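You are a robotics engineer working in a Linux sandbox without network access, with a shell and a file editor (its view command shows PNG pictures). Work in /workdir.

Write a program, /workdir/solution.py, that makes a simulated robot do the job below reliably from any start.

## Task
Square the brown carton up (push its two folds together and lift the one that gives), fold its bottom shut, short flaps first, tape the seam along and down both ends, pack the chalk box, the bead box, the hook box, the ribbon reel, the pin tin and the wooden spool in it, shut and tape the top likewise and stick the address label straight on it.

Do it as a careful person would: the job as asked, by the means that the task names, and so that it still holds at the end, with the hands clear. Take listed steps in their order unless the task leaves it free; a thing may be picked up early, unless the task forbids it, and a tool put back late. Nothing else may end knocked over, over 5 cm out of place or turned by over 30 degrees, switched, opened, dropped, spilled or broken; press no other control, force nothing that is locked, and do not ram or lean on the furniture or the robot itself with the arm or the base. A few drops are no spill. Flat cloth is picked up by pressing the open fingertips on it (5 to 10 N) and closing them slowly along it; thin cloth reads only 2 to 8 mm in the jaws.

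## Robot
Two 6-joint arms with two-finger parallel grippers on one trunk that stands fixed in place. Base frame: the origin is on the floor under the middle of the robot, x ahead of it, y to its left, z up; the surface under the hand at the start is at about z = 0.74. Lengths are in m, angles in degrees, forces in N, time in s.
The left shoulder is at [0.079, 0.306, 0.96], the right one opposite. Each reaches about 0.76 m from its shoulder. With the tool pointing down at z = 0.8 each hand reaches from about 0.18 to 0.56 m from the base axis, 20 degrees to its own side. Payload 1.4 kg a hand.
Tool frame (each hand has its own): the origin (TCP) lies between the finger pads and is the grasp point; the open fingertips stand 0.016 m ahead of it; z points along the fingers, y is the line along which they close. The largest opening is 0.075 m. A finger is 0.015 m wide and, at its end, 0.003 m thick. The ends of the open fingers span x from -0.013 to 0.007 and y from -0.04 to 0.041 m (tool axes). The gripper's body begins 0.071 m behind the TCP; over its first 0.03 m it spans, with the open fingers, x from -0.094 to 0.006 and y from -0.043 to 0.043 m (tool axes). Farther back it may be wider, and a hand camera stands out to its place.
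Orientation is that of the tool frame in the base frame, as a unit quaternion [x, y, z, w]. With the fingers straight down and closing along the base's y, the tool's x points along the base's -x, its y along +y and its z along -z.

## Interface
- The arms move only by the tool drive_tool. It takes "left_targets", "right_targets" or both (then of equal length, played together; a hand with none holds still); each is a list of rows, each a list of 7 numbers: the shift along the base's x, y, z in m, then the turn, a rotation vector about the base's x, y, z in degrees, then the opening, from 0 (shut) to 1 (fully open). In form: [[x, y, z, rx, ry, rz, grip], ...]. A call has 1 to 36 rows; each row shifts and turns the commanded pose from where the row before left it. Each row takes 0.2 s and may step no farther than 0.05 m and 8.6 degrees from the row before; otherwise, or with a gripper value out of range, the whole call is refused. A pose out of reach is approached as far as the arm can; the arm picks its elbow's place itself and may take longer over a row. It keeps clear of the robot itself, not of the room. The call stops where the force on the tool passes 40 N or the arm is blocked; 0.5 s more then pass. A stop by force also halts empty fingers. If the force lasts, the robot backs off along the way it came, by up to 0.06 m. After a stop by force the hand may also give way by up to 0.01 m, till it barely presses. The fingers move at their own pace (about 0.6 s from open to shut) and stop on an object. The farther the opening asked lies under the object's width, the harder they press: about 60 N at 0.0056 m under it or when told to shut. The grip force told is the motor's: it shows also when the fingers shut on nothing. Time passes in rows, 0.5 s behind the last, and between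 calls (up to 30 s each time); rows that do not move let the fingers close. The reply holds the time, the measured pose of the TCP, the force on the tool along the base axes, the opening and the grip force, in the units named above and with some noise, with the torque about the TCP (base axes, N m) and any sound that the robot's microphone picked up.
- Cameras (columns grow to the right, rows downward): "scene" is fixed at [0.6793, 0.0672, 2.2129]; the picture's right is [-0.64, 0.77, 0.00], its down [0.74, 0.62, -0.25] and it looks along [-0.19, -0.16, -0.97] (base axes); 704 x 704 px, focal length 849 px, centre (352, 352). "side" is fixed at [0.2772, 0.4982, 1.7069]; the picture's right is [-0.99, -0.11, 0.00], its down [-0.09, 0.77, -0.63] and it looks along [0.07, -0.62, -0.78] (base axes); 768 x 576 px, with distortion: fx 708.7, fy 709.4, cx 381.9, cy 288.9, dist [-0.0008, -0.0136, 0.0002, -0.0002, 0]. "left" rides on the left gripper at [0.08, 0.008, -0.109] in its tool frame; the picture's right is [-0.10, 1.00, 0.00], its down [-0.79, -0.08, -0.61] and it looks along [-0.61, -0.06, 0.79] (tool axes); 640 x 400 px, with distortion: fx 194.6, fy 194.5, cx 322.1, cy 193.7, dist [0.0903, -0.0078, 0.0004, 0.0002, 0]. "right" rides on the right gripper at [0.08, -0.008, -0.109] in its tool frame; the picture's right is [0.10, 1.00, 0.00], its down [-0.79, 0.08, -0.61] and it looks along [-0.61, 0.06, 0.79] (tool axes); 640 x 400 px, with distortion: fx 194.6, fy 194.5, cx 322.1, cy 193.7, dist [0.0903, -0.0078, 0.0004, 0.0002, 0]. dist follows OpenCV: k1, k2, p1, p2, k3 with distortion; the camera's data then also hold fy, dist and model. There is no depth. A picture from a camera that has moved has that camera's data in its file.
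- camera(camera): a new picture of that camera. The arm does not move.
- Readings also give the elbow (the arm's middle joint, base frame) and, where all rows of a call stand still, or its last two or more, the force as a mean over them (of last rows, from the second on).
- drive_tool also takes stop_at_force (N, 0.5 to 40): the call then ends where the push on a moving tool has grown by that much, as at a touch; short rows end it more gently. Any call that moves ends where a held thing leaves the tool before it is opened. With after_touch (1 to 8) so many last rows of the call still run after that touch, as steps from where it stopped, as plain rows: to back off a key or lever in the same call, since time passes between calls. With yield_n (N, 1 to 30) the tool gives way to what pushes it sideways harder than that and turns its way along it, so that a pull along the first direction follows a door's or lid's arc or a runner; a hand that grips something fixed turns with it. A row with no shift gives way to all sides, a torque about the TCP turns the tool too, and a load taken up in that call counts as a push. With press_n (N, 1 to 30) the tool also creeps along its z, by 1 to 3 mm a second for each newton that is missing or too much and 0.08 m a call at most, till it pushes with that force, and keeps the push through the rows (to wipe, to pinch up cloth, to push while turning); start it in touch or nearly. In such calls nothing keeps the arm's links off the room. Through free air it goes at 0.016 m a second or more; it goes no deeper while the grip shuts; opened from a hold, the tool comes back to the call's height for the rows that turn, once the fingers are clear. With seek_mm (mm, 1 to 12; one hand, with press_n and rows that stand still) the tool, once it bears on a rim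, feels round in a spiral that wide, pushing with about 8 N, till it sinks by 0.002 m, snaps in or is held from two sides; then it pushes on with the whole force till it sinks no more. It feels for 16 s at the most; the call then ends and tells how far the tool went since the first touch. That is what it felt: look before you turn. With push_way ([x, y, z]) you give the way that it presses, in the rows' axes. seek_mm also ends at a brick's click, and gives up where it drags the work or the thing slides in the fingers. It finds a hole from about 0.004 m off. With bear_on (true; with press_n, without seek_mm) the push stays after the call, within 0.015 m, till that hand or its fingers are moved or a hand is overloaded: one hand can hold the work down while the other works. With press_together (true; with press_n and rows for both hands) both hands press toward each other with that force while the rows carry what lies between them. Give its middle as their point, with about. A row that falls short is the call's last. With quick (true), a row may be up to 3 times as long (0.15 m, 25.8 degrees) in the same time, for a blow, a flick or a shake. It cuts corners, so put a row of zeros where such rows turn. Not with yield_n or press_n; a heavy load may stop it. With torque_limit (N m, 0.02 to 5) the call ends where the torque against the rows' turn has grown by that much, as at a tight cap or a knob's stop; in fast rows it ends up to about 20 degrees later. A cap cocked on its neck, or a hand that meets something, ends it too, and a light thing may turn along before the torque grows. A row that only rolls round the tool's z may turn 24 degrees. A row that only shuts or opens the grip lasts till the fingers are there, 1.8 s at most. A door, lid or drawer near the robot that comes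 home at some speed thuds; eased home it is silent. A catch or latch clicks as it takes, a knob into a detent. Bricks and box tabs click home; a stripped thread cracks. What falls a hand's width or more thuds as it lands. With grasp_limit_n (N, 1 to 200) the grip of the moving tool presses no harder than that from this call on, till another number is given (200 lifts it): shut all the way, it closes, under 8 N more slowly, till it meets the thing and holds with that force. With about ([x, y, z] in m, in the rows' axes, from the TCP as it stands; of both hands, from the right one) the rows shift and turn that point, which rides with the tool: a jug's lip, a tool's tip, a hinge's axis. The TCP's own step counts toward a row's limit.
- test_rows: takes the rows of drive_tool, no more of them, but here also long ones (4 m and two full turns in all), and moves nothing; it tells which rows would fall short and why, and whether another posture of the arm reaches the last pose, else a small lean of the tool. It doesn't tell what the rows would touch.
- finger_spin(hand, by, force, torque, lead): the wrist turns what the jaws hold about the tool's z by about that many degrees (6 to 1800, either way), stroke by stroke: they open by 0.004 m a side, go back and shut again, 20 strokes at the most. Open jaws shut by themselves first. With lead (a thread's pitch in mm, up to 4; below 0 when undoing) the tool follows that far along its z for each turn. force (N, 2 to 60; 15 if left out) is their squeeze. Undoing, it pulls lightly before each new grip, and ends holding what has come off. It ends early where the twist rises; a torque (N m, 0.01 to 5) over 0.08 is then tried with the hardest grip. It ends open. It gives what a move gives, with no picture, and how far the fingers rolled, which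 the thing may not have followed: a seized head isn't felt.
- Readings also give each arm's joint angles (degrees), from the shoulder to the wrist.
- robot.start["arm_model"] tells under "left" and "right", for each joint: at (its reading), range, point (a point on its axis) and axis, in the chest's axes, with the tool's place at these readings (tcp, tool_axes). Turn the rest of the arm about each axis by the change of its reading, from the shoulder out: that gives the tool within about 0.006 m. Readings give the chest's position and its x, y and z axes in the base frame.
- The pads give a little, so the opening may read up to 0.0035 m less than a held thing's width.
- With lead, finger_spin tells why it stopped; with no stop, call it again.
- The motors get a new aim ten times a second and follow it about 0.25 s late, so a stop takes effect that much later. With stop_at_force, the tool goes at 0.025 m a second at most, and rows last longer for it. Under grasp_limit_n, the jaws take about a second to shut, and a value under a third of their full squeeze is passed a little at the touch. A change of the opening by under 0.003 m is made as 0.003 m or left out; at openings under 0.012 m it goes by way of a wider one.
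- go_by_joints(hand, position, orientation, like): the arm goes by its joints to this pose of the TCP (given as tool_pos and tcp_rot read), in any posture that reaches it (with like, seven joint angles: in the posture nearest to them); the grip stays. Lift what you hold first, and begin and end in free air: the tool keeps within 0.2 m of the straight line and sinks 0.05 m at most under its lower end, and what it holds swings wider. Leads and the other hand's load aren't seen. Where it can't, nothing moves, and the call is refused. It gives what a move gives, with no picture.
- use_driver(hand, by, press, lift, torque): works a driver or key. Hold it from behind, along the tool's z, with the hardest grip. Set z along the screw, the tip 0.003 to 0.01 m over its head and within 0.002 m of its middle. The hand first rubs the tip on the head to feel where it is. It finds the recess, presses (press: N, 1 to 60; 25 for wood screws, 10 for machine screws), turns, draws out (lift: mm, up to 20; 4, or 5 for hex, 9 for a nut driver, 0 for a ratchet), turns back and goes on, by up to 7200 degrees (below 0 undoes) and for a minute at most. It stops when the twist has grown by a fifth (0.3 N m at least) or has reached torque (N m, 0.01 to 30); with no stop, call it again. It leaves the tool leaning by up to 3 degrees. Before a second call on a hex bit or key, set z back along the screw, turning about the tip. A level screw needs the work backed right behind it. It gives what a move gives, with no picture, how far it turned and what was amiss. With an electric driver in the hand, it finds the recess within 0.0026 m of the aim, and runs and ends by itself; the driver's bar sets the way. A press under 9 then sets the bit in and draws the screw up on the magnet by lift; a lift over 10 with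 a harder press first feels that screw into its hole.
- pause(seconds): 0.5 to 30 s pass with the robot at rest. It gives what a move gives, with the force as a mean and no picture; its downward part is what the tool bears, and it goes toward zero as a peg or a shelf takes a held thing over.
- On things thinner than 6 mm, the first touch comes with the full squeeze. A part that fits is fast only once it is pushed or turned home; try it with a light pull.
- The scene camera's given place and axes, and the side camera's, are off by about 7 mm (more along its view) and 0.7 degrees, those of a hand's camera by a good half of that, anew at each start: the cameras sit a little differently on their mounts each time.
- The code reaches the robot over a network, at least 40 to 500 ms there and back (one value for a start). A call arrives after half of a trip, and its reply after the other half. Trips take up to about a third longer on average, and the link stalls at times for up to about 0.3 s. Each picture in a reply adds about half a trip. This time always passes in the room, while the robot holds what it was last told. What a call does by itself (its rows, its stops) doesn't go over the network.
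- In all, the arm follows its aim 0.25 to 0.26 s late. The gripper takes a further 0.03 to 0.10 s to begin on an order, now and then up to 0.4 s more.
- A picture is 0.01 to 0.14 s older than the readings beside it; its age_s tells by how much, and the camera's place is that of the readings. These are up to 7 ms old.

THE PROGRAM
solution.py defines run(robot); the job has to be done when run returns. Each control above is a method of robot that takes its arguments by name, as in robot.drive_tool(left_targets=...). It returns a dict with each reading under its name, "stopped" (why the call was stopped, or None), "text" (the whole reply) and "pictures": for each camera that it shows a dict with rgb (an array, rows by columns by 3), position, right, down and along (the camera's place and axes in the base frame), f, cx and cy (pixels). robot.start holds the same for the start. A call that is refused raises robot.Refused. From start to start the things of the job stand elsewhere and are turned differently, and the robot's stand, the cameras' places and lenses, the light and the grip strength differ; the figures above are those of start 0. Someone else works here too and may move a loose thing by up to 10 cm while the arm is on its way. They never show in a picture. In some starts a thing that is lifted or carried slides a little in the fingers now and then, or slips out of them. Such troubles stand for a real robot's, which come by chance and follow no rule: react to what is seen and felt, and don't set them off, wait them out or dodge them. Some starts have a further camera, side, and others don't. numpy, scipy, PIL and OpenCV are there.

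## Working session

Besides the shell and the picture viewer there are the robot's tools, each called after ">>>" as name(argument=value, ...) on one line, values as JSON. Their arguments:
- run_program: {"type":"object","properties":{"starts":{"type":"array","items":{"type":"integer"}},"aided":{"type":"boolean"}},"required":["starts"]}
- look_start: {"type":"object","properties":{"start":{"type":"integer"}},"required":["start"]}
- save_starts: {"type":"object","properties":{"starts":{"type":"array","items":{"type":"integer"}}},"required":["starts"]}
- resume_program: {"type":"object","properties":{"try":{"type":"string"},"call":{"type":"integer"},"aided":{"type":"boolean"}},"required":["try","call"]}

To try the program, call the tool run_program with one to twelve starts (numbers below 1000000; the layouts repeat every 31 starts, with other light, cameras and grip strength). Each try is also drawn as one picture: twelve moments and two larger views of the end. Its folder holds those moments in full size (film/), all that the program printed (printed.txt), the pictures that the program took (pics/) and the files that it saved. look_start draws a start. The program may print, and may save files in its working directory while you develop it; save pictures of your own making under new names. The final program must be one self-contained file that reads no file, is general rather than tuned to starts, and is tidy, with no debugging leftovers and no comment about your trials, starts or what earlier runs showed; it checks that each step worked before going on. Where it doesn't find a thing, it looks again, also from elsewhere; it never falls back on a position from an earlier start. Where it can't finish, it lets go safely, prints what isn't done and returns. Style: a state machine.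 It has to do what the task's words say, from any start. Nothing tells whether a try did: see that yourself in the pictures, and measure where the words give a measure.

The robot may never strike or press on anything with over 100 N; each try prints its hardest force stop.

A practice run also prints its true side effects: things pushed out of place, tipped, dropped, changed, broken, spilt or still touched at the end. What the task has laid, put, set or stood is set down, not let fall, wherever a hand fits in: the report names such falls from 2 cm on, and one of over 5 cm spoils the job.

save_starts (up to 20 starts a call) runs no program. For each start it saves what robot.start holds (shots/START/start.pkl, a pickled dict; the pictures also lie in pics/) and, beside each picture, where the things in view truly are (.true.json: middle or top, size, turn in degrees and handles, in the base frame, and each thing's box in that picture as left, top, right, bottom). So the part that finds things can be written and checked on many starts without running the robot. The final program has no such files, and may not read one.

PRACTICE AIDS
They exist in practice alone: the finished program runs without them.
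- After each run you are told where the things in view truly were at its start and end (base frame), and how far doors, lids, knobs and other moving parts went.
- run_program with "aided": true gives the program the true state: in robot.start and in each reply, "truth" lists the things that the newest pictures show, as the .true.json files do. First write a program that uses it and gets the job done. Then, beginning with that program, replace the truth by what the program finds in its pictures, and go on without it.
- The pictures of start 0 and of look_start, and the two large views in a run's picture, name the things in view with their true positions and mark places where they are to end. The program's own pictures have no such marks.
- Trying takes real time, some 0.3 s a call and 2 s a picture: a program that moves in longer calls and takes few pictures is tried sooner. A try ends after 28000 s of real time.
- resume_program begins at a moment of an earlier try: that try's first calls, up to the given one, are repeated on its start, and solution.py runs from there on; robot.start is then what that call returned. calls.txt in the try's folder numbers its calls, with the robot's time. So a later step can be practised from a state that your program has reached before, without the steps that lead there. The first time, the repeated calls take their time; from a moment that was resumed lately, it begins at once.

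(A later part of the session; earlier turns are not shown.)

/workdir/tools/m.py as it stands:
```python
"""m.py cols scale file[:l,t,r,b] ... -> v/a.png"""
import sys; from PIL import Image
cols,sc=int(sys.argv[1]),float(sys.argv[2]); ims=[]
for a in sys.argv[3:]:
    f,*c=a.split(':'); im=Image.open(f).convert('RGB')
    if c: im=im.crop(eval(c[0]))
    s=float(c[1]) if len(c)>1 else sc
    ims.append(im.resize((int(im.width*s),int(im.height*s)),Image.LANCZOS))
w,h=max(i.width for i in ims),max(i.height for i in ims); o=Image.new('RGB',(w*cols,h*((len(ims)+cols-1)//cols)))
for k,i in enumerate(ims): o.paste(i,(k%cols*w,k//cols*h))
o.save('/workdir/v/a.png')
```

View /workdir/v/a.png

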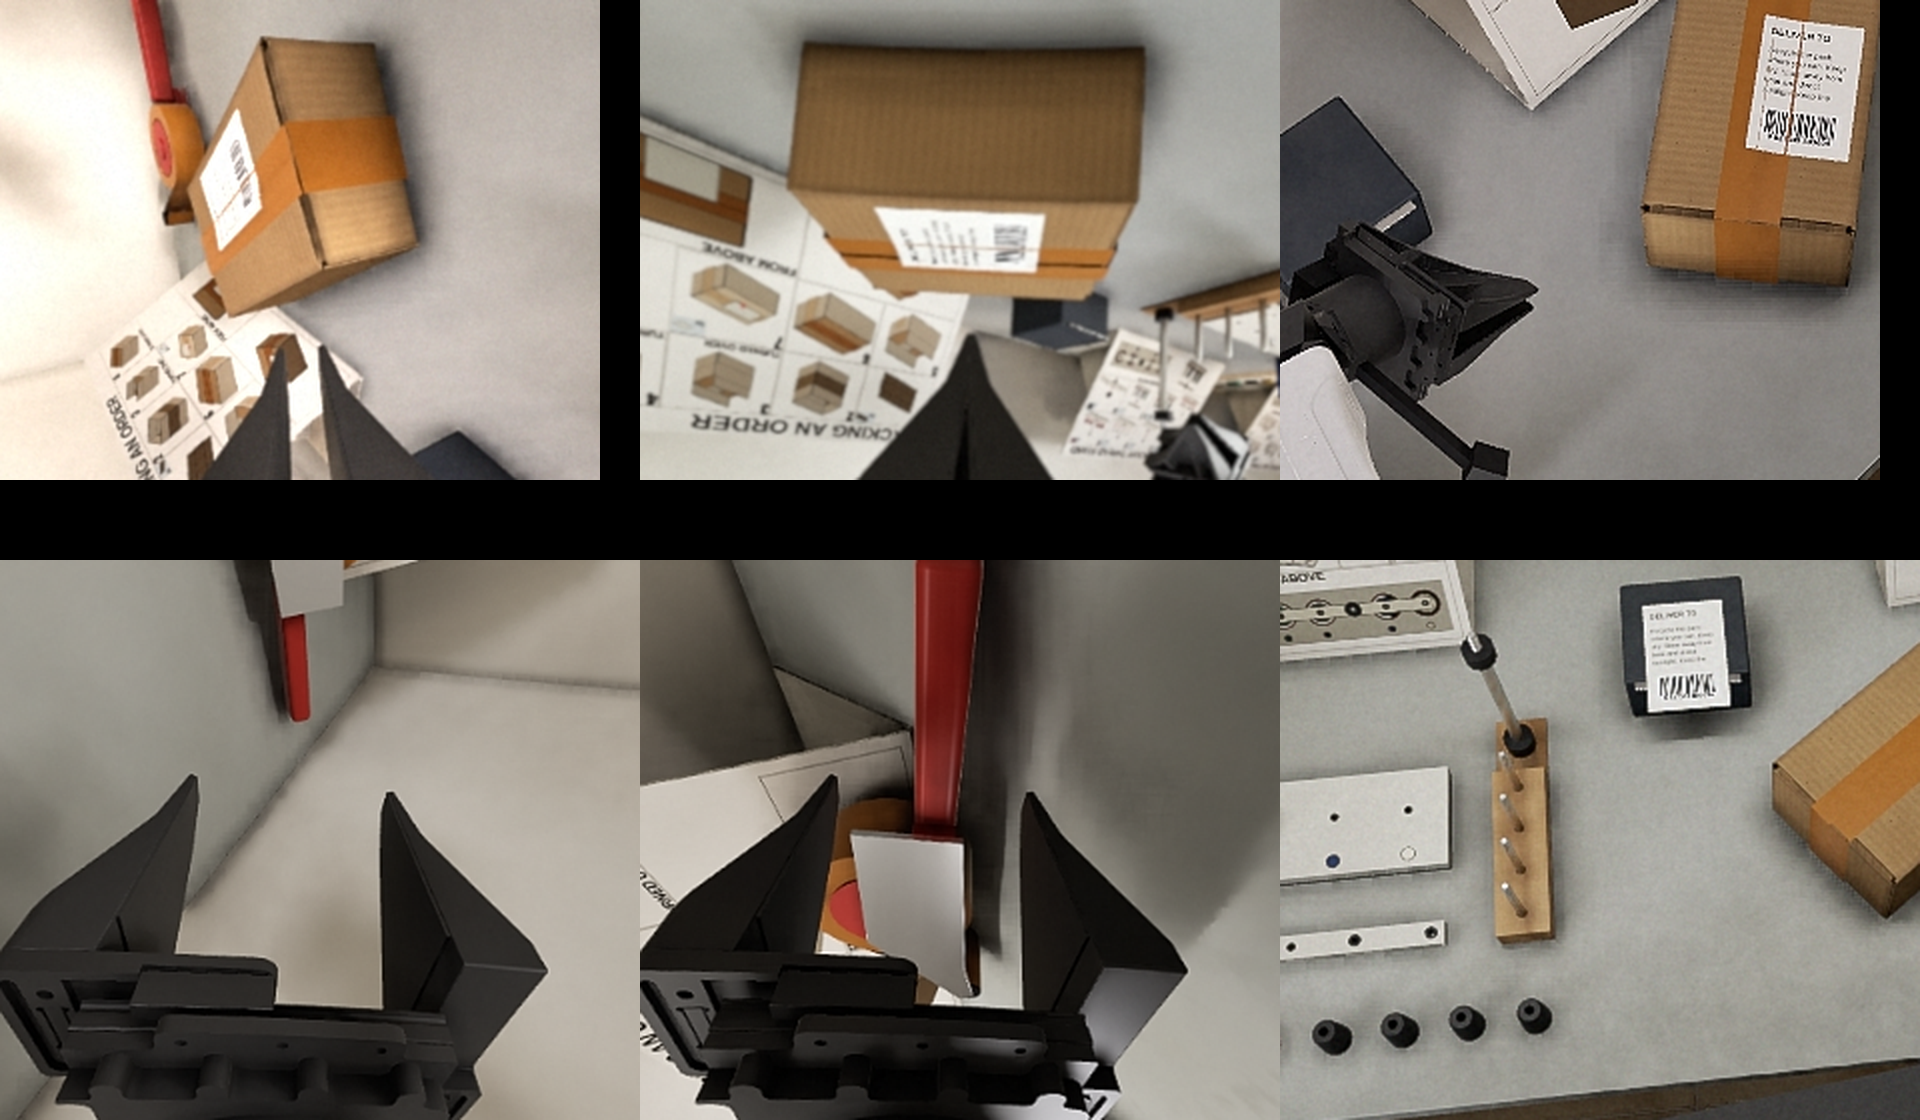

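```bash
cd /workdir; b=runs/123_start170/pics; ls $b/*.png | sort -V | sed 's/.*\///; s/.png//' | awk -F_ '$1>790' | tr '\n' ' '; sed -n 1,75p src/job3.py; awk '$1>=780 && $1<=850' runs/123_start170/calls.txt | awk '{printf "%s:%d:%s ",$1,$2,substr($4,1,3)}'
```

```text
804_scene 805_left 806_right 807_scene 809_right 815_scene 816_left 817_right 819_scene 820_left 858_scene 859_left 860_right 861_scene 862_scene 863_scene 864_left 865_right 868_scene 870_right 871_scene 873_right 881_scene 882_left 883_right 884_scene 887_scene 889_right 890_scene 892_right 901_scene 902_left 903_right 904_scene 907_scene 909_right 910_scene 912_right 921_scene 922_left 923_right 924_scene 927_scene 929_right 930_scene 932_right 941_scene 942_left 943_right 944_scene 947_scene 949_right 950_scene 952_right 961_scene 962_left 963_right 964_scene 967_scene 969_right 970_scene 972_right 981_scene 982_left 983_right 984_scene 987_scene 989_right 990_scene 992_right 1001_scene 1002_left 1003_right 1004_scene 1007_scene 1009_right 1010_scene 1012_right 1021_scene 1022_left 1023_right 1024_scene 1027_scene 1029_right 1030_scene 1032_right from job2 import *


# ---------------------------------------------------------------- working with the tape gun

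ROLL_FORCE, CLEAR = 6.5, END + ROLLER_RADIUS
# The tries at making the tape stick to the first and to the last end wall: a step across the seam, and a force.
END_PRESSES = {1: [(0, 6.5), (0, 9), (0, 11.5), (0.009, 10), (-0.018, 10), (0.009, 11.5)],
               -1: [(0, 7), (0, 9), (0.009, 9), (-0.018, 9), (0.009, 9)]}


class Taper(Folder):
    """The moves with the tape gun."""

    def lift_gun(self, hold):
        arms, width = self.arms, np.abs(hold[:3, 1]) @ GUN_PARTS[0][1].half * 2
        opening = OPEN if 'tape gun' in self.fallen else width + 0.034
        T = lying_gun(self.approach('right', 'tape gun', lambda seen: over_gun(seen, hold, self.around('tape gun'))[1], opening)) @ hold
        arms.line('right', backed(T, 0.05), T, step=0.012)
        if arms.lag('right') > 0.01:
            raise Trouble('the fingers do not get down beside the handle of the tape gun')
        arms.grip('right', 0, grasp_limit_n=200)
        if abs(arms.width('right') - width) > 0.006:
            raise Trouble('the fingers missed the handle of the tape gun')
        PEEK(self, 'right')
        self.gun_place = self.room.seen.pop('tape gun')
        self.hold, arms.load['right'] = hold, gun_load(hold)
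        arms.weight['right'] = GUN_WEIGHT, apply(inv(hold), GUN_MIDDLE)
        arms.shift('right', 0.05 * UP, step=0.008)
        PEEK(self, 'right')

    def lay_gun(self, spot, *lean):
        arms, (leaning, resting) = self.arms, landing(spot, self.hold, *lean)
        self.go('right', shifted(leaning, 0.05 * UP), step=0.025)
        arms.line('right', shifted(leaning, 0.002 * UP), step=0.007)
        PEEK(self, 'right')
        arms.weight['right'], arms.load['right'], self.hold = (0.0, TIP), NO_LOAD, None
        self.room.seen['tape gun'] = spot
        arms.line('right', leaning)
        if any(lean):
            arms.line('right', resting, step=0.004, opening=arms.width('right') + 0.01)
        elif spot.kind == 'tape gun':
            self.fallen.discard(spot.kind)
        self.let_go('right', 0.046, 0.06)

    def move_gun(self, goal):
        """Takes the gun a step toward the goal. If it cannot be taken, the carton makes room or the gun is dragged."""
        seen, blocks = self.room.seen['tape gun'], self.around('tape gun')
        margin, step = plan_gun_move(seen, goal, self.room, blocks)
        if margin > 0.5:
            TRACE('move gun', seen.kind, seen.place, seen.yaw, step[1].kind, step[1].place, step[1].yaw, step[2:])
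            self.lift_gun(step[0])
            self.lay_gun(*step[1:])
            if step[1] is goal:
                return
        elif away := clear_of_gun(self.carton, seen, self.room):
            self.fallen.add('tape gun')
            self.shift_carton(away)
        else:
            TRACE('drag', seen.kind, seen.place, seen.yaw)
            self.fallen.add('tape gun')
            self.drag(*self.required(plan_gun_drag(seen, goal, self.room, blocks), 'take the tape gun'), 8)
        self.park()
        self.note('tape gun')

    def roll(self, *spots, step=0.006):
        """Takes the roller through spots: along the seam, above the top, the gun's slope, and its push along and down.

        Returns where it has got to: along, across and above."""
        C, path = self.carton, []
        for along, up, slope, push, down in spots:
            G = shifted(working_gun(C, along, up, slope), self.across * C.f)
            pushes = [(push * C.e - down * UP, apply(G, ROLLER))]
            path.append(loaded('right', G @ self.hold, pushes))
        heard = len(self.arms.sounds)  # dev
780:1386:cam 781:1393:dri 782:1393:cam 783:1393:cam 784:1395:dri 785:1397:dri 786:1399:dri 787:1400:dri 788:1401:dri 789:1403:dri 790:1406:dri 791:1408:dri 792:1410:dri 793:1414:dri 794:1417:dri 795:1421:dri 796:1425:dri 797:1429:dri 798:1432:dri 799:1434:dri 800:1437:dri 801:1439:dri 802:1441:dri 803:1442:dri 804:1443:dri 805:1444:dri 806:1445:dri 807:1447:dri 808:1449:dri 809:1450:dri 810:1453:dri 811:1455:dri 812:1458:dri 813:1465:dri 814:1467:dri 815:1468:dri 816:1472:dri 817:1477:dri 818:1480:dri 819:1483:dri 820:1483:cam 821:1483:cam 822:1484:cam 823:1485:cam 824:1515:cam 825:1516:cam 826:1516:cam 827:1516:cam 828:1520:dri 829:1523:dri 830:1523:cam 831:1557:dri 832:1558:cam 833:1588:cam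 834:1624:dri 835:1624:cam 836:1629:dri 837:1631:dri 838:1632:dri 839:1633:dri 840:1639:dri 841:1642:dri 842:1645:dri 843:1645:cam 844:1645:cam 845:1645:cam 846:1646:cam 847:1649:dri 848:1652:dri 849:1653:cam 850:1687:dri 
```

```bash
cd /workdir; b=runs/123_start170/pics; python3 tools/m.py 3 1.6 $b/858_scene.png:330,130,704,480 $b/871_scene.png:330,130,704,480 $b/1030_scene.png:330,130,704,480 $b/873_right.png:130,0,504,350 $b/870_right.png:130,0,504,350 $b/1012_right.png:130,0,504,350; sed -n 290,345p src/plan.py; sed -n 385,470p src/plan.py; grep -n "def drag" -A22 src/job2.py
```

```text
    def margins(option):
        for opening, depth in ((0.07, -0.05), (0.056, DEPTH), (0.014, DEPTH)):
            yield comfort({option[0]: astride(C, k, option, opening, depth)}, opening, around)

    return best(variants(HANDS[::-1], (84, 78, 90, 96), (-0.03, -0.045, -0.015), [0]), margins, 6)


# ---------------------------------------------------------------- poses for the work with the tape gun

ROLLER, ROLLER_RADIUS, GUN_MIDDLE, GUN_WEIGHT = vec(0.232, -0.035, 0), 0.014, vec(0.112, 0.01, 0), 3.7
GUN_BALLS = np.array([[u, v, 0, r] for u, v, r in [
    (-0.04, 0, 0.022), (-0.015, 0, 0.022), (0.01, 0, 0.022), (0.06, 0.005, 0.028), (0.1, 0.025, 0.035),
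    (0.127, 0.05, 0.035), (0.127, 0, 0.035), (0.152, 0.025, 0.035), (0.19, -0.015, 0.03), (0.228, -0.03, 0.03)]])
WORK_HOLD = frame((0.04, 0, 0), pointing(0, 65, 180))
# How the gun is put down from each lie: its next lie, how far to its left the edge is that it lands on, and how much it may still lean.
RIGHTING = {'tape gun on its roll': ('tape gun', 0.078, [28, 42]), 'tape gun on its roller': ('tape gun', -0.049, [28, 42]),
            'tape gun upside down': ('tape gun on its roll', 0.025, [8, 15])}


def gun_load(hold):
    return np.column_stack([apply(inv(hold), GUN_BALLS[:, :3]), GUN_BALLS[:, 3]])


def over_gun(seen, hold, blocks):
    """A pose above a lying gun, if possible one from which the hand's camera sees all of it, and its margin."""
    G = lying_gun(seen)
    T = backed(G @ frame((0.1 * max(hold[0, 0], 0), 0, 0)) @ hold, 0.1 + 0.05 * max(G[2, 1], 0))
    margin = comfort({'right': T}, 0.05, blocks)
    return (margin, T) if margin > 1.5 else (1.5, backed(G @ hold, 0.055))


def gun_margins(seen, hold, blocks):
    for back in (0, 0.06):
        yield comfort({'right': backed(lying_gun(seen) @ hold, back)}, 0.05, blocks)
    yield over_gun(seen, hold, blocks)[0]


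@functools.cache
def plain_holds(kind):
    """The holds from above on the handle of a gun that lies in a given way."""
    holds = [frame((u, 0, 0), rx(-GUN_RESTS[kind][0]) @ pointing(0, dip, flip))
             for u in (0.05, 0.035, 0.015, -0.005) for flip, dip in variants((0, 180), (70, 60, 85, 100, 47, 115, 127))]
    balls = np.vstack([hand_balls(0.04) - (0, 0, back, 0) for back in (0, 0.015, 0.03, 0.045)])
    head = gun_blocks(np.eye(4))[1:] + [Block(T, solid.half + (0.013, 0.005, 0.003)) for T, solid in GUN_PARTS[4:]]
    return [hold for hold in holds if (distances(apply(hold, balls[:, :3]), head) - balls[:, 3]).min() > 0.002]


def plan_plain_hold(lies, blocks):
    """The hold with which the gun can be taken from one place to another."""
    return best(plain_holds(lies[-1].kind), lambda hold: (margin for seen in lies for margin in gun_margins(seen, hold, blocks)), 8)


def gun_gap(seen, blocks):
    return 1000 * (distances(apply(lying_gun(seen), GUN_BALLS[:, :3]), blocks) - GUN_BALLS[:, 3]).min()

    leaning = about(foot, turn(heading(spot.yaw), -math.copysign(short, edge))) @ T
    return leaning, frame(T[:3, 3] + 0.00015 * short * UP, leaning[:3, :3])


def gun_spots(seen, kind):
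    """All the spots where a gun might lie in a given way, those nearest to where it was seen first."""
    yaws = sorted(range(-165, 181, 15), key=lambda yaw: abs(wrap(yaw - seen.yaw, 360)))
    grid = sorted(itertools.product(np.arange(0.28, 0.66, 0.035), np.arange(-0.65, 0.2, 0.035)), key=lambda p: math.dist(p, seen.place[:2]))
    return (gun_at(p, yaw, kind) for p in grid for yaw in yaws)


def plan_landing(seen, side, takes, goal, room, blocks):
    """How a gun that is taken from a side is put down a step nearer to the goal: a hold, a spot and how it lands."""
    kind, edge, shorts = (side, 0, [0]) if side == goal.kind else RIGHTING[side]

    def plan_at(spot):
        def margins(option):
            taking_margin, hold, short = option
            leaning, resting = landing(spot, hold, edge, short)
            yield taking_margin + 5
            for T in (resting, backed(resting, 0.06), shifted(leaning, 0.05 * UP)):
                yield comfort({'right': T}, 0.045, blocks)

        return best([(*take, short) for short in shorts for take in takes], margins, 8)

    def spot_margins(spot):
        yield min(gun_room(s, room, blocks) for s in (spot, gun_at(spot.place + 0.4 * edge * heading(spot.yaw + 90), spot.yaw, kind)))
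        yield max(plan_plain_hold([spot] + [goal] * (kind == goal.kind), blocks)[0], 2)
        yield plan_at(spot)[0]

    margin, spot = best(gun_spots(seen, kind), spot_margins, 6)
    _, hold, short = plan_at(spot)[1]
    return margin, (hold, spot, edge, short)


def plan_gun_move(seen, goal, room, blocks):
    """How the gun is taken to the goal or, if it lies too awkwardly for that, put down handier."""
    margin, hold = plan_plain_hold([seen, goal], blocks)
    if margin > 0.5:
        return margin, (hold, goal)
    takes = {side: [(min(gun_margins(seen, hold, blocks)), hold) for hold in plain_holds(side)] for side in GUN_RESTS}
    margin, side = best(takes, lambda side: [max(take[0] for take in takes[side])], 1)
    if margin <= 0:
        return margin, None
    margin, step = plan_landing(seen, side, [take for take in takes[side] if take[0] > 0], goal, room, blocks)
    if margin > 0.5 or side == goal.kind:
        return margin, step
    hold = plan_landing(seen, side, [(9, hold) for hold in plain_holds(side)], goal, room, blocks)[1][0]
    handy = best(gun_spots(seen, side), lambda spot: itertools.chain([gun_room(spot, room, blocks)], gun_margins(spot, hold, blocks)), 10)[1]
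    return plan_gun_move(seen, handy, room, blocks)


def gun_tops(seen, way):
    """The points by which a gun can be drawn along. If it stands on edge, the fingers get behind its roll."""
    G = lying_gun(seen)
    rises = np.abs([G[2, 1], G[2, 2], math.hypot(*G[2, :2])]) / (0.011, 0.016, 0.052)
    behind = unit(UP - 0.7 * abs(G[2, 1]) * (unit(way) @ heading(seen.yaw)) * heading(seen.yaw))
    hub = apply(G, (0.128, 0.026, 0)) + behind / max(0.58 * rises[1], rises[2])
    handle = [apply(G, (u, 0, 0)) + UP / max(*rises[:2], 30) for u in (0.04, -0.04)]
    return [hub, hub + 0.036 * (abs(G[2, 2]) > 0.97) * heading(azimuth(arm_base('right') - hub)), *handle]


def plan_gun_drag(seen, goal, room, blocks):
    """How the gun is drawn into the open and nearer to the goal. On edge, it may fall right side up but not upside down."""
    def gain(way):
        drawn, sideways = gun_at(seen.place + way, seen.yaw, seen.kind), way @ lying_gun(seen)[:3, 2]
        free = min(gun_gap(drawn, blocks) - 10, 5 * (gun_inland(drawn, room) - 10), 25)
        return 2 * free - 1000 * math.dist(drawn.place, goal.place + (0.08, 0.08, 0)) - max(1500 * sideways, 800 * sideways)

    return plan_drag(functools.partial(gun_tops, seen), gain, blocks)


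def working_gun(C, along, up, slope):
    """The gun with its roller over the seam and its handle rising toward the left at a slope."""
    c, s = cos_sin(slope)
    u, v = c * C.e - s * UP, s * C.e + c * UP
    return frame(C.top + along * C.e + up * UP, np.column_stack([u, v, cross(u, v)])) @ frame(-ROLLER)


PALM_SIDE = vec(-0.044, 0.043, -0.075)


def paddle_pose(C, option):
    swing, dip = option
    return frame(C.top - 0.05 * C.e, pointing(C.yaw + swing, dip, -90)) @ frame(-PALM_SIDE)

157:    def drag(self, hand, T, way, force):
158-        """Presses the fingertips on a thing at T and draws it along."""
159-        self.go(hand, shifted(T, 0.035 * UP), 0)
160-        pushes = [(shifted(T, share * way), force * (0.4 * min(5 * share, 1) * unit(way) - UP)) for share in (0, 0.2, 1)]
161-        self.arms.line(hand, T, *[loaded(hand, P, [(push, apply(P, TIP))]) for P, push in pushes], step=0.007)
162-        PEEK(self, hand)
163-        self.arms.line(hand, shifted(T, way), shifted(T, way + 0.035 * UP), step=0.012)
164-
165-    def shift_carton(self, goal):
166-        """Takes the standing carton to the goal or part of the way: between two fingertips, by a long flap or under one fingertip."""
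167-        C, blocks = self.carton, self.room.blocks()
168-        bends = [(k, BEND[k] if C.flaps[k] > 10 else -1) for k in 'FN' if C.flaps[k] < 70]
169-
170-        def means():
171-            for part in (C.but(blend(C.T, goal.T, share)) for share in (1, 0.5, 0.25)):
172-                if min(C.flaps.values()) > 28:
173-                    yield plan_carry(C, part, blocks)[0], functools.partial(self.carry, part)
174-                for bend in bends:
175-                    yield plan_bend(C, *bend, blocks, part)[0], functools.partial(self.bend, *bend, part)
176-            if not bends:
177-                margin, option = plan_carton_drag(C, goal, self.room, blocks)
178-                yield margin, functools.partial(self.drag, *option, 12)
179-
```

View /workdir/v/a.png

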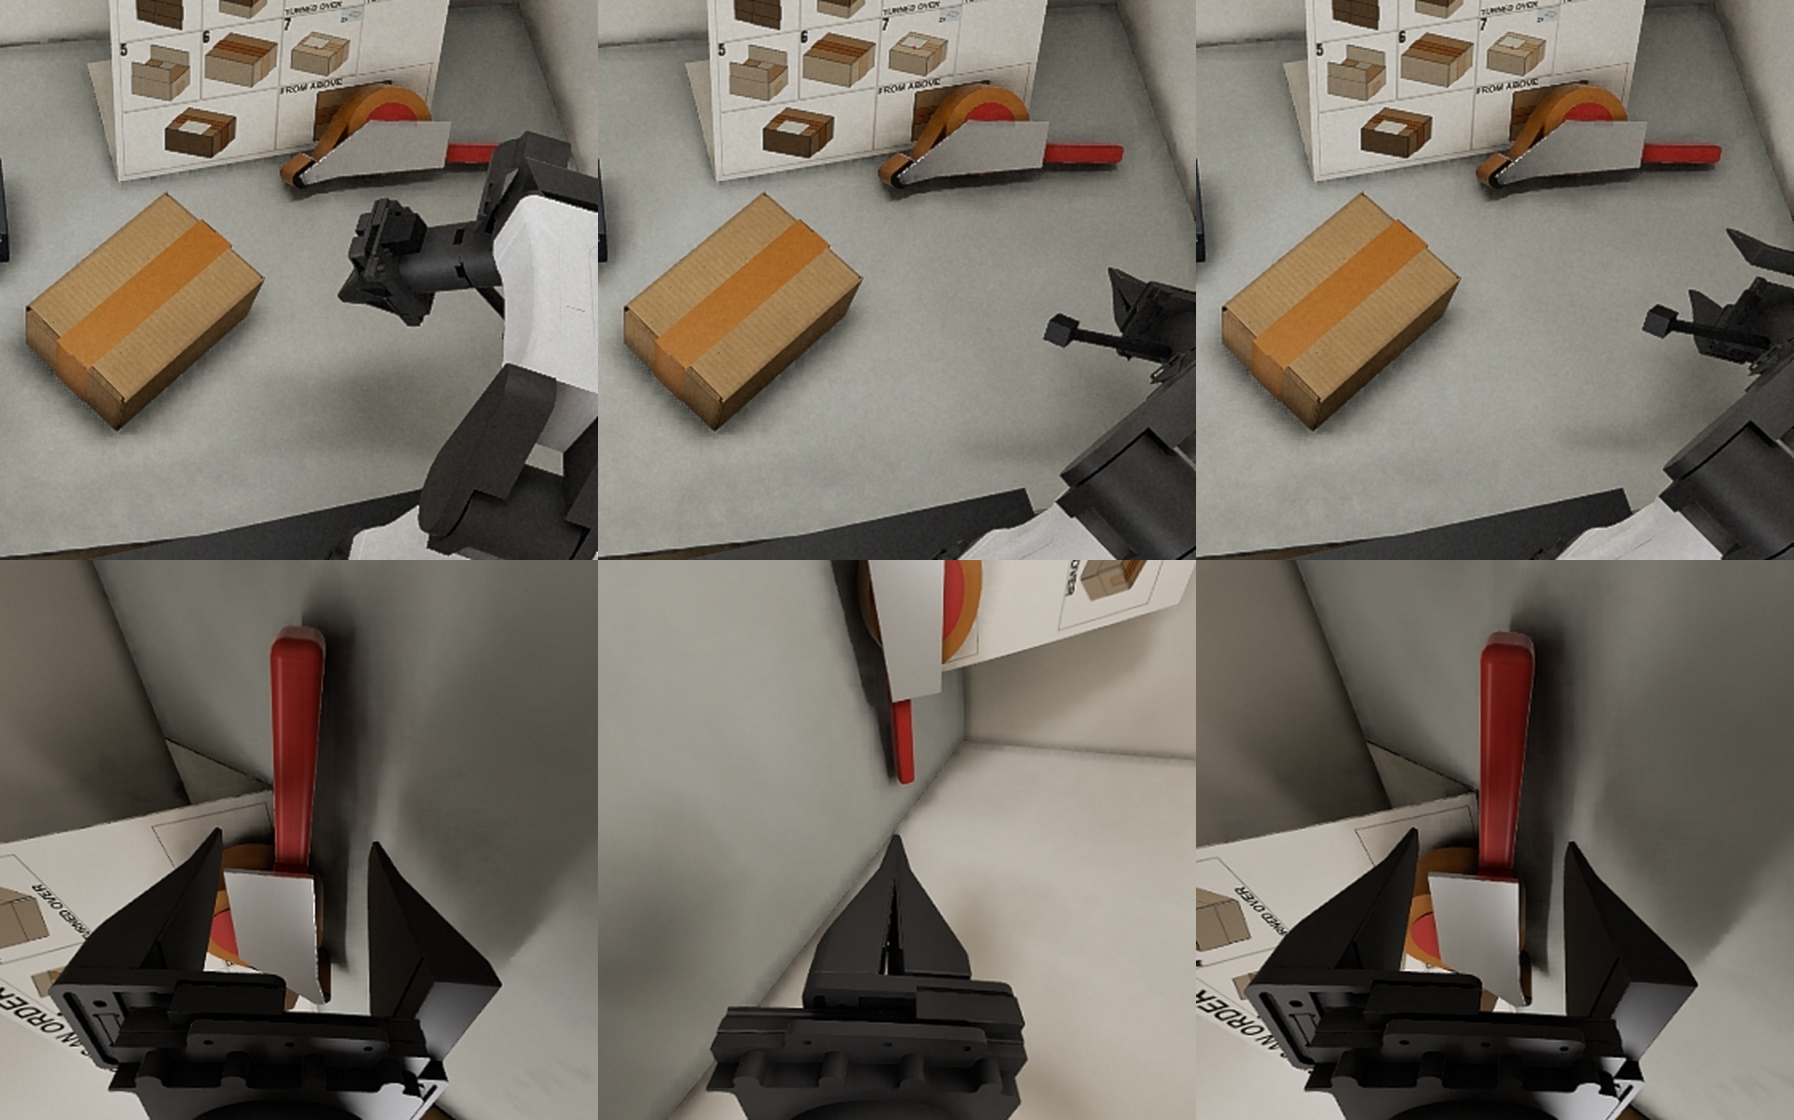

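```bash
cd /workdir; cat tools/sol.sh; sed -n 38,58p src/harness.py | cut -c1-260; grep -n "^def comfort" -A22 src/body.py; grep -n "def lag" -A4 src/motion.py; sed -n 55,88p src/job5.py
```

```text
#!/bin/bash
# sol.sh [resume] [state] [stop state]
q(){ if [ -z "$1" -o "$1" = - ]; then echo None; else echo "'$1'"; fi; }
cat > /workdir/solution.py <<X
import sys; sys.path.insert(0,'/workdir/src')
def run(robot):
    import harness; harness.main(robot,$(q $1),$(q $2),lambda job,name: name==$(q $3))
X
        if t.startswith(('Trouble','Done','Not done','While','CRASH')): real(('@%d '%SPY.n+t.replace('Trouble in ',''))[:700 if t[0]=='C' else 110])
        if t.startswith('END'): real(t[:40])
    builtins.print=quiet
    if resume:
        run,n=resume.split('/'); import glob
        job,name=pickle.load(open(glob.glob(f'/workdir/runs/{run}*/state_{n}.pkl')[0],'rb')); spy=Spy(robot,int(n)); job.arms.robot=job.eyes.robot=spy; BASES.update({h:job.arms.truing[h].base@READ_BASES[h] for h in HANDS}); OFFSETS.update({h:job.arms.truing[h]
    else: spy=Spy(robot); job=Job(spy); name='survey'
    builtins.SPY=spy
    for k,v in dict(slippery=[],packed=[],held=None,label=None,labelled=False,guesses=[],seams=1,relays=0).items(): job.__dict__.setdefault(k,v)
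    job.__dict__.setdefault('fallen',set()); job.__dict__.setdefault('bumps',[]); job.__dict__.setdefault('least',0.5); job.__dict__.setdefault('slips',0)
    if isinstance(job.packed,list): job.packed={n:slot_blocks(n,SLOTS[n]) for n in job.packed}
    for n,s in [*job.room.seen.items(),('tape gun',job.gun_home)]: s and s.__dict__.setdefault('kind',n)
    job.troubles=(Trouble,robot.Refused)
    for s in (job.room.seen.get('tape gun'),job.gun_home,job.gun_place): s and s.__dict__.update(place=gun_at(s.place,s.yaw,s.kind).place,T=gun_at(s.place,s.yaw,s.kind).T)
    builtins.BLAME=lambda: print('   at call',spy.n,'<'.join('%s:%d'%(f.name,f.lineno) for f in traceback.extract_tb(sys.exc_info()[2])[:0:-1]))
    class Done(BaseException): pass
    def check(job,st):
        tr=job.troubles; job.troubles=None; pickle.dump((job,st.__name__),open('state_%d.pkl'%spy.n,'wb')); job.troubles=tr; print('==',st.__name__,'call',spy.n,'t%.0f'%spy.t,'cpu%.0f'%time.process_time())
        if stop and stop(job,st.__name__): raise Done
    builtins.CHECKPOINT=check
    def peek(job,cam='scene'):
81:def comfort(poses, opening=0.0, blocks=(), load=np.zeros((0, 4))):
82-    """How well poses of one or both hands can be taken: the least of the spare joint angles (degrees) and the gaps (mm).
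83-
84-    The fingers may touch the table and the work. The load is the right hand's."""
85-    joints = {hand: ik(hand, T) for hand, T in poses.items()}
86-    least = min(spare(hand, q) for hand, q in joints.items())
87-    if least < 0:
88-        return least - 30
89-    shape = hand_balls(opening)
90-    arms = [arm_balls(hand, q, shape if hand == 'left' else np.vstack([shape, load])) for hand, q in joints.items()]
91-    gaps = [min(self_gap(hand, balls) - 0.008, room_gap(balls[TOUCHING:], blocks)) for hand, balls in zip(joints, arms)]
92-    fingers = np.vstack([balls[:TOUCHING] for balls in arms])
93-    gaps.append(2 * (distances(fingers[:, :3], [b for b in blocks if not b.work]) - fingers[:, 3]).min())
94-    if len(arms) == 2:
95-        left, right = map(as_read, joints, arms)
96-        gaps += [arms_gap(*arms) - 0.018, arms_gap(left[-8:], right[:len(shape)]) - 0.038]
97-    return min(least, 1000 * min(gaps))
98-
99-
100-def best(options, margins, enough=15.0):
101-    """The option whose least margin is largest, with that margin; or the first one whose margins are all enough."""
102-    top = (-math.inf, None)
103-    for option in options:
198:    def lag(self, hand):
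199-        """How far the fingertips stand above where they were told to go."""
200-        return (self.tip(hand) - apply(self.cmd[hand], TIP))[2]
201-
202-    def feel(self, hand, step, trail):
        R = self.required(plan_dab(C, T, self.room.blocks()), 'press the label on')
        arms.travel('right', dab(goal, R, (0.06, 0), 0.06), self.around(), 0)
        arms.line('left', shifted(T, 0.08 * UP + 0.012 * C.e), shifted(T, 0.055 * UP + 0.012 * C.e), step=0.005)
        self.labelled = True
        arms.line('left', shifted(T, 0.005 * UP), step=0.005)
        self.touch('right', dab(goal, R, (0.025, 0)), C.top[2])
        PEEK(self, 'right')
        self.label, arms.load['left'] = None, NO_LOAD
        arms.grip('left', 0.012)
        arms.line('left', shifted(T, 0.008 * UP - 0.04 * C.e), shifted(T, 0.04 * UP - 0.07 * C.e), step=0.008)
        arms.line('right', dab(goal, R, (0.025, 0)), dab(goal, R, (0.025, 0), 0.05), step=0.012)

    def find_label(self):
        C = self.carton
        for view in self.views_of_label(label_place(C)[:3, 3]):
            seen = search(view, 'stuck label', label_place(C)[:3, 3], 0.05, C.yaw, 30, floor=C.top[2])
            TRACE('stuck', view.camera, seen.score, apply(inv(label_place(C)), seen.place), seen.yaw - C.yaw)
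            if seen.score > 0.65:
                return seen.T
        raise Trouble('the label is not to be seen on the carton')

    def dab_label(self):
        """Presses the label on all over. Returns by how much it is askew."""
        C = self.carton
        L, R = self.find_label(), self.required(plan_dab(C, None, self.room.blocks()), 'press the label on')
        spots = [(x, y) for x in (0.01, 0.03, 0.048, -0.01, -0.03, -0.048) for y in (0, -0.027, 0.027)]
        self.go('right', dab(L, R, spots[0], 0.04), 0)
        L = shifted(L, self.touch('right', dab(L, R, spots[0]), C.top[2])[0] * UP)
        for spot in spots:
            self.arms.line('right', *[dab(L, R, spot, *press) for press in ((0.008, 0), (0.003, 0), (0, 3), (0, 7), (0, 7))])
            TRACE('dab', self.arms.force('right'))
            self.arms.line('right', dab(L, R, spot, 0.002), dab(L, R, spot, 0.008))
        self.arms.shift('right', 0.04 * UP)
        return wrap(azimuth(L[:3, 0]) - C.yaw)
```

```bash
cd /workdir; tools/sol.sh - - clear_bench
```

```text
(no output)
```

>>> run_program(starts=[170], aided=true)

```text
start 170: the program ran to its end; ended at 74 s after 38 calls; force stops 0; side effects: none; picture: runs/124_start170/film.png
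truly, at the start (base frame, m): brown carton middle [0.347, -0.28, 0.742], turned -114.0 degrees; chalk box middle [0.515, 0.084, 0.752], turned 167.0 degrees; brown carton inside top [0.307, -0.261, 0.818], turned -114.0 degrees; bead box middle [0.266, 0.042, 0.757], turned 14.0 degrees; hook box middle [0.515, -0.117, 0.75], turned 87.0 degrees; ribbon reel middle [0.288, -0.081, 0.754], turned -36.0 degrees; pin tin middle [0.372, -0.089, 0.753], turned -13.0 degrees; wooden spool middle [0.427, 0.048, 0.76], turned 162.0 degrees; address label middle [0.594, -0.018, 0.815], turned -96.0 degrees; cone holder middle [0.312, 0.358, 0.757], turned -96.0 degrees; cone holder middle [0.306, 0.298, 0.757], turned -96.0 degrees; brown carton left bottom flap middle [0.284, -0.213, 0.748], turned to 0.0 degrees (shut 90.0, open 0.0); brown carton front bottom flap middle [0.266, -0.243, 0.742], turned to 0.0 degrees (shut 90.0, open 0.0); felt pad middle [0.319, 0.434, 0.744], turned -96.0 degrees; brown carton left wall middle [0.362, -0.248, 0.748], turned to 2.0 degrees (shut 90.0, open 0.0); thread guide bar middle [0.403, 0.389, 0.746], turned -96.0 degrees
truly, at the end (base frame, m): brown carton middle [0.347, -0.28, 0.742], turned -114.0 degrees; chalk box middle [0.515, 0.084, 0.752], turned 167.0 degrees; brown carton inside top [0.307, -0.261, 0.818], turned -114.0 degrees; bead box middle [0.266, 0.042, 0.757], turned 14.0 degrees; hook box middle [0.515, -0.117, 0.75], turned 87.0 degrees; ribbon reel middle [0.288, -0.081, 0.754], turned -36.0 degrees; pin tin middle [0.372, -0.089, 0.753], turned -13.0 degrees; wooden spool middle [0.427, 0.048, 0.76], turned 162.0 degrees; address label middle [0.594, -0.018, 0.815], turned -96.0 degrees; red tape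 gun middle [0.353, -0.657, 0.769], turned 4.0 degrees; brown carton back bottom flap middle [0.205, -0.38, 0.751], turned to 0.0 degrees (shut 90.0, open 0.0); brown carton back wall middle [0.286, -0.416, 0.751], turned to 178.0 degrees (shut 90.0, open 0.0); brown carton back top flap middle [0.367, -0.453, 0.751], turned to 0.0 degrees (shut 90.0, open 0.0); cone holder middle [0.312, 0.358, 0.757], turned -96.0 degrees; felt pad middle [0.319, 0.434, 0.744], turned -96.0 degrees; cone holder middle [0.306, 0.298, 0.757], turned -96.0 degrees
truly, parts that move: brown carton left bottom flap turns from 90 (shut) to 0 (open) degrees: 0 at the start, 0 to 0 on the way, 0 at the end; brown carton front bottom flap turns from 90 (shut) to 0 (open) degrees: 0 at the start, 0 to 0 on the way, 0 at the end; brown carton left wall turns from 90 (shut) to 0 (open) degrees: 2 at the start, 2 to 2 on the way, 2 at the end; brown carton back top flap turns from 90 (shut) to 0 (open) degrees: 0 at the start, 0 to 0 on the way, 0 at the end; brown carton front top flap turns from 90 (shut) to 0 (open) degrees: 0 at the start, 0 to 0 on the way, 0 at the end; brown carton back wall turns from 90 (shut) to 0 (open) degrees: 178 at the start, 178 to 178 on the way, 178 at the end; brown carton left top flap turns from 90 (shut) to 0 (open) degrees: 0 at the start, 0 to 0 on the way, 0 at the end; brown carton back bottom flap turns from 90 (shut) to 0 (open) degrees: 0 at the start, 0 to 0 on the way, 0 at the end
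END call 38 t68 cpu13 mem228 [0.347, -0.
```

```bash
cd /workdir; sed -n 43p src/harness.py | cut -c250-600; sed -n 12,110p src/motion.py
```

```text
s.truing[h].offsets for h in HANDS})
    d, a = gap(A, B)
    n = max(1, math.ceil(max(d / step, a / turn_step) - 1e-6))
    return [blend(A, B, (i + 1) / n) for i in range(n)]


def by_joints(hand, qa, qb, step=0.036, turn_step=7.5):
    """Poses on the way from one set of joint angles to another, without the first."""
    n = max(1, int(np.abs(qb - qa).max() / turn_step))
    while True:
        poses = [fk(hand, qa + (qb - qa) * i / n) for i in range(n + 1)]
        steps = np.array([gap(a, b) for a, b in zip(poses, poses[1:])]).max(axis=0)
        over = max(steps[0] / step, steps[1] / turn_step)
        if over <= 1:
            return poses[1:]
        n = max(n + 1, int(n * over))


def joint_distance(a, b):
    return np.linalg.norm((a - b) * (1, 1, 0.8, 0.5, 0.4, 0.25))


class Route:
    """Finds joint angles on a way between two sets of them. Away from its ends, the room on it is at least the berth."""

    def __init__(self, start, goal, room, berth, rng):
        self.start, self.goal, self.room, self.berth, self.rng = start, goal, room, berth, rng
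        self.ends = [(q, min(room(q), berth) - 0.004) for q in (start, goal)]

    def clear(self, *way):
        for a, b in zip(way, way[1:]):
            n = int(joint_distance(a, b) / 2.0) + 1
            for i in sorted(range(1, n + 1), key=lambda k: -(k & -k)):
                q = a + (b - a) * i / n
                if self.room(q) < min([self.berth] + [least + 0.001 * joint_distance(q, end) for end, least in self.ends]):
                    return False
        return True

    def near(self, q, spread):
        q = q + spread * self.rng.normal(size=6) * vec(12, 10, 14, 16, 18, 25)
        return np.clip(q, Q_LOW + vec(8, 8, 27, 8, 8, 8), Q_HIGH - 8)

    def find(self, vias):
        for way in [[self.start, self.goal]] + [[self.start, via, self.goal] for via in vias]:
            if self.clear(*way):
                return way
        trees = [[[self.start]], [[self.goal]]]
        for k in range(1000):
            tree, opposite = trees[k % 2], trees[1 - k % 2]
            branch = tree[self.rng.integers(len(tree)) if k > 60 else 0]
            q = self.near(branch[-1] + vec(0, -9, -3, 0, 0, 0), self.rng.uniform(0.3, 1.6))
            if self.clear(branch[-1], q):
                tree.append(branch + [q])
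                for rest in sorted(opposite, key=lambda way: joint_distance(q, way[-1]))[:2]:
                    if self.clear(q, rest[-1]):
                        return self.tightened((tree[-1] + rest[::-1])[::-1 if k % 2 else 1])
        return None

    def tightened(self, way):
        """The way with its corners left out or drawn in as far as it stays clear."""
        for k in range(600):
            if len(way) == 2:
                break
            i = 1 + k % (len(way) - 2)
            a, corner, b = way[i - 1:i + 2]
            q = self.near(corner + self.rng.random(6) ** 3 * (a + self.rng.random() * (b - a) - corner), 0.2)
            if k % 100 < 10 and self.clear(a, b):
                del way[i]
            elif sum(joint_distance(end, corner) - joint_distance(end, q) for end in (a, b)) > 1 and self.clear(a, q, b):
                way[i] = q
        return way


class Arms:
    """Drives the two arms. Poses are true ones unless they are called read; cmd is what a hand was last told."""

    def __init__(self, robot):
        self.robot = robot
        self.last = robot.pause(seconds=0.5)
        self.sent = {h: self.read(h) for h in HANDS}
        self.opening = {h: min(OPEN, self.width(h)) for h in HANDS}
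        self.load = dict.fromkeys(HANDS, NO_LOAD)
        self.weight = dict.fromkeys(HANDS, (0.0, TIP))
        self.sounds = []
        self.rng = np.random.default_rng(1)
        self.true_up({h: Truing(h) for h in HANDS})

    def true_up(self, truing):
        self.truing = truing
        BASES.update({h: truing[h].base @ READ_BASES[h] for h in HANDS})
        OFFSETS.update({h: truing[h].offsets for h in HANDS})
        self.cmd = {h: truing[h].true(self.sent[h]) for h in HANDS}

    def read(self, hand):
        return frame(self.last[hand + '_tool_pos'], Rot.from_quat(self.last[hand + '_tcp_rot']).as_matrix())

    def bearing(self, hand, T):
        weight, point = self.weight[hand]
        return [(weight * UP, apply(T, point))]
```

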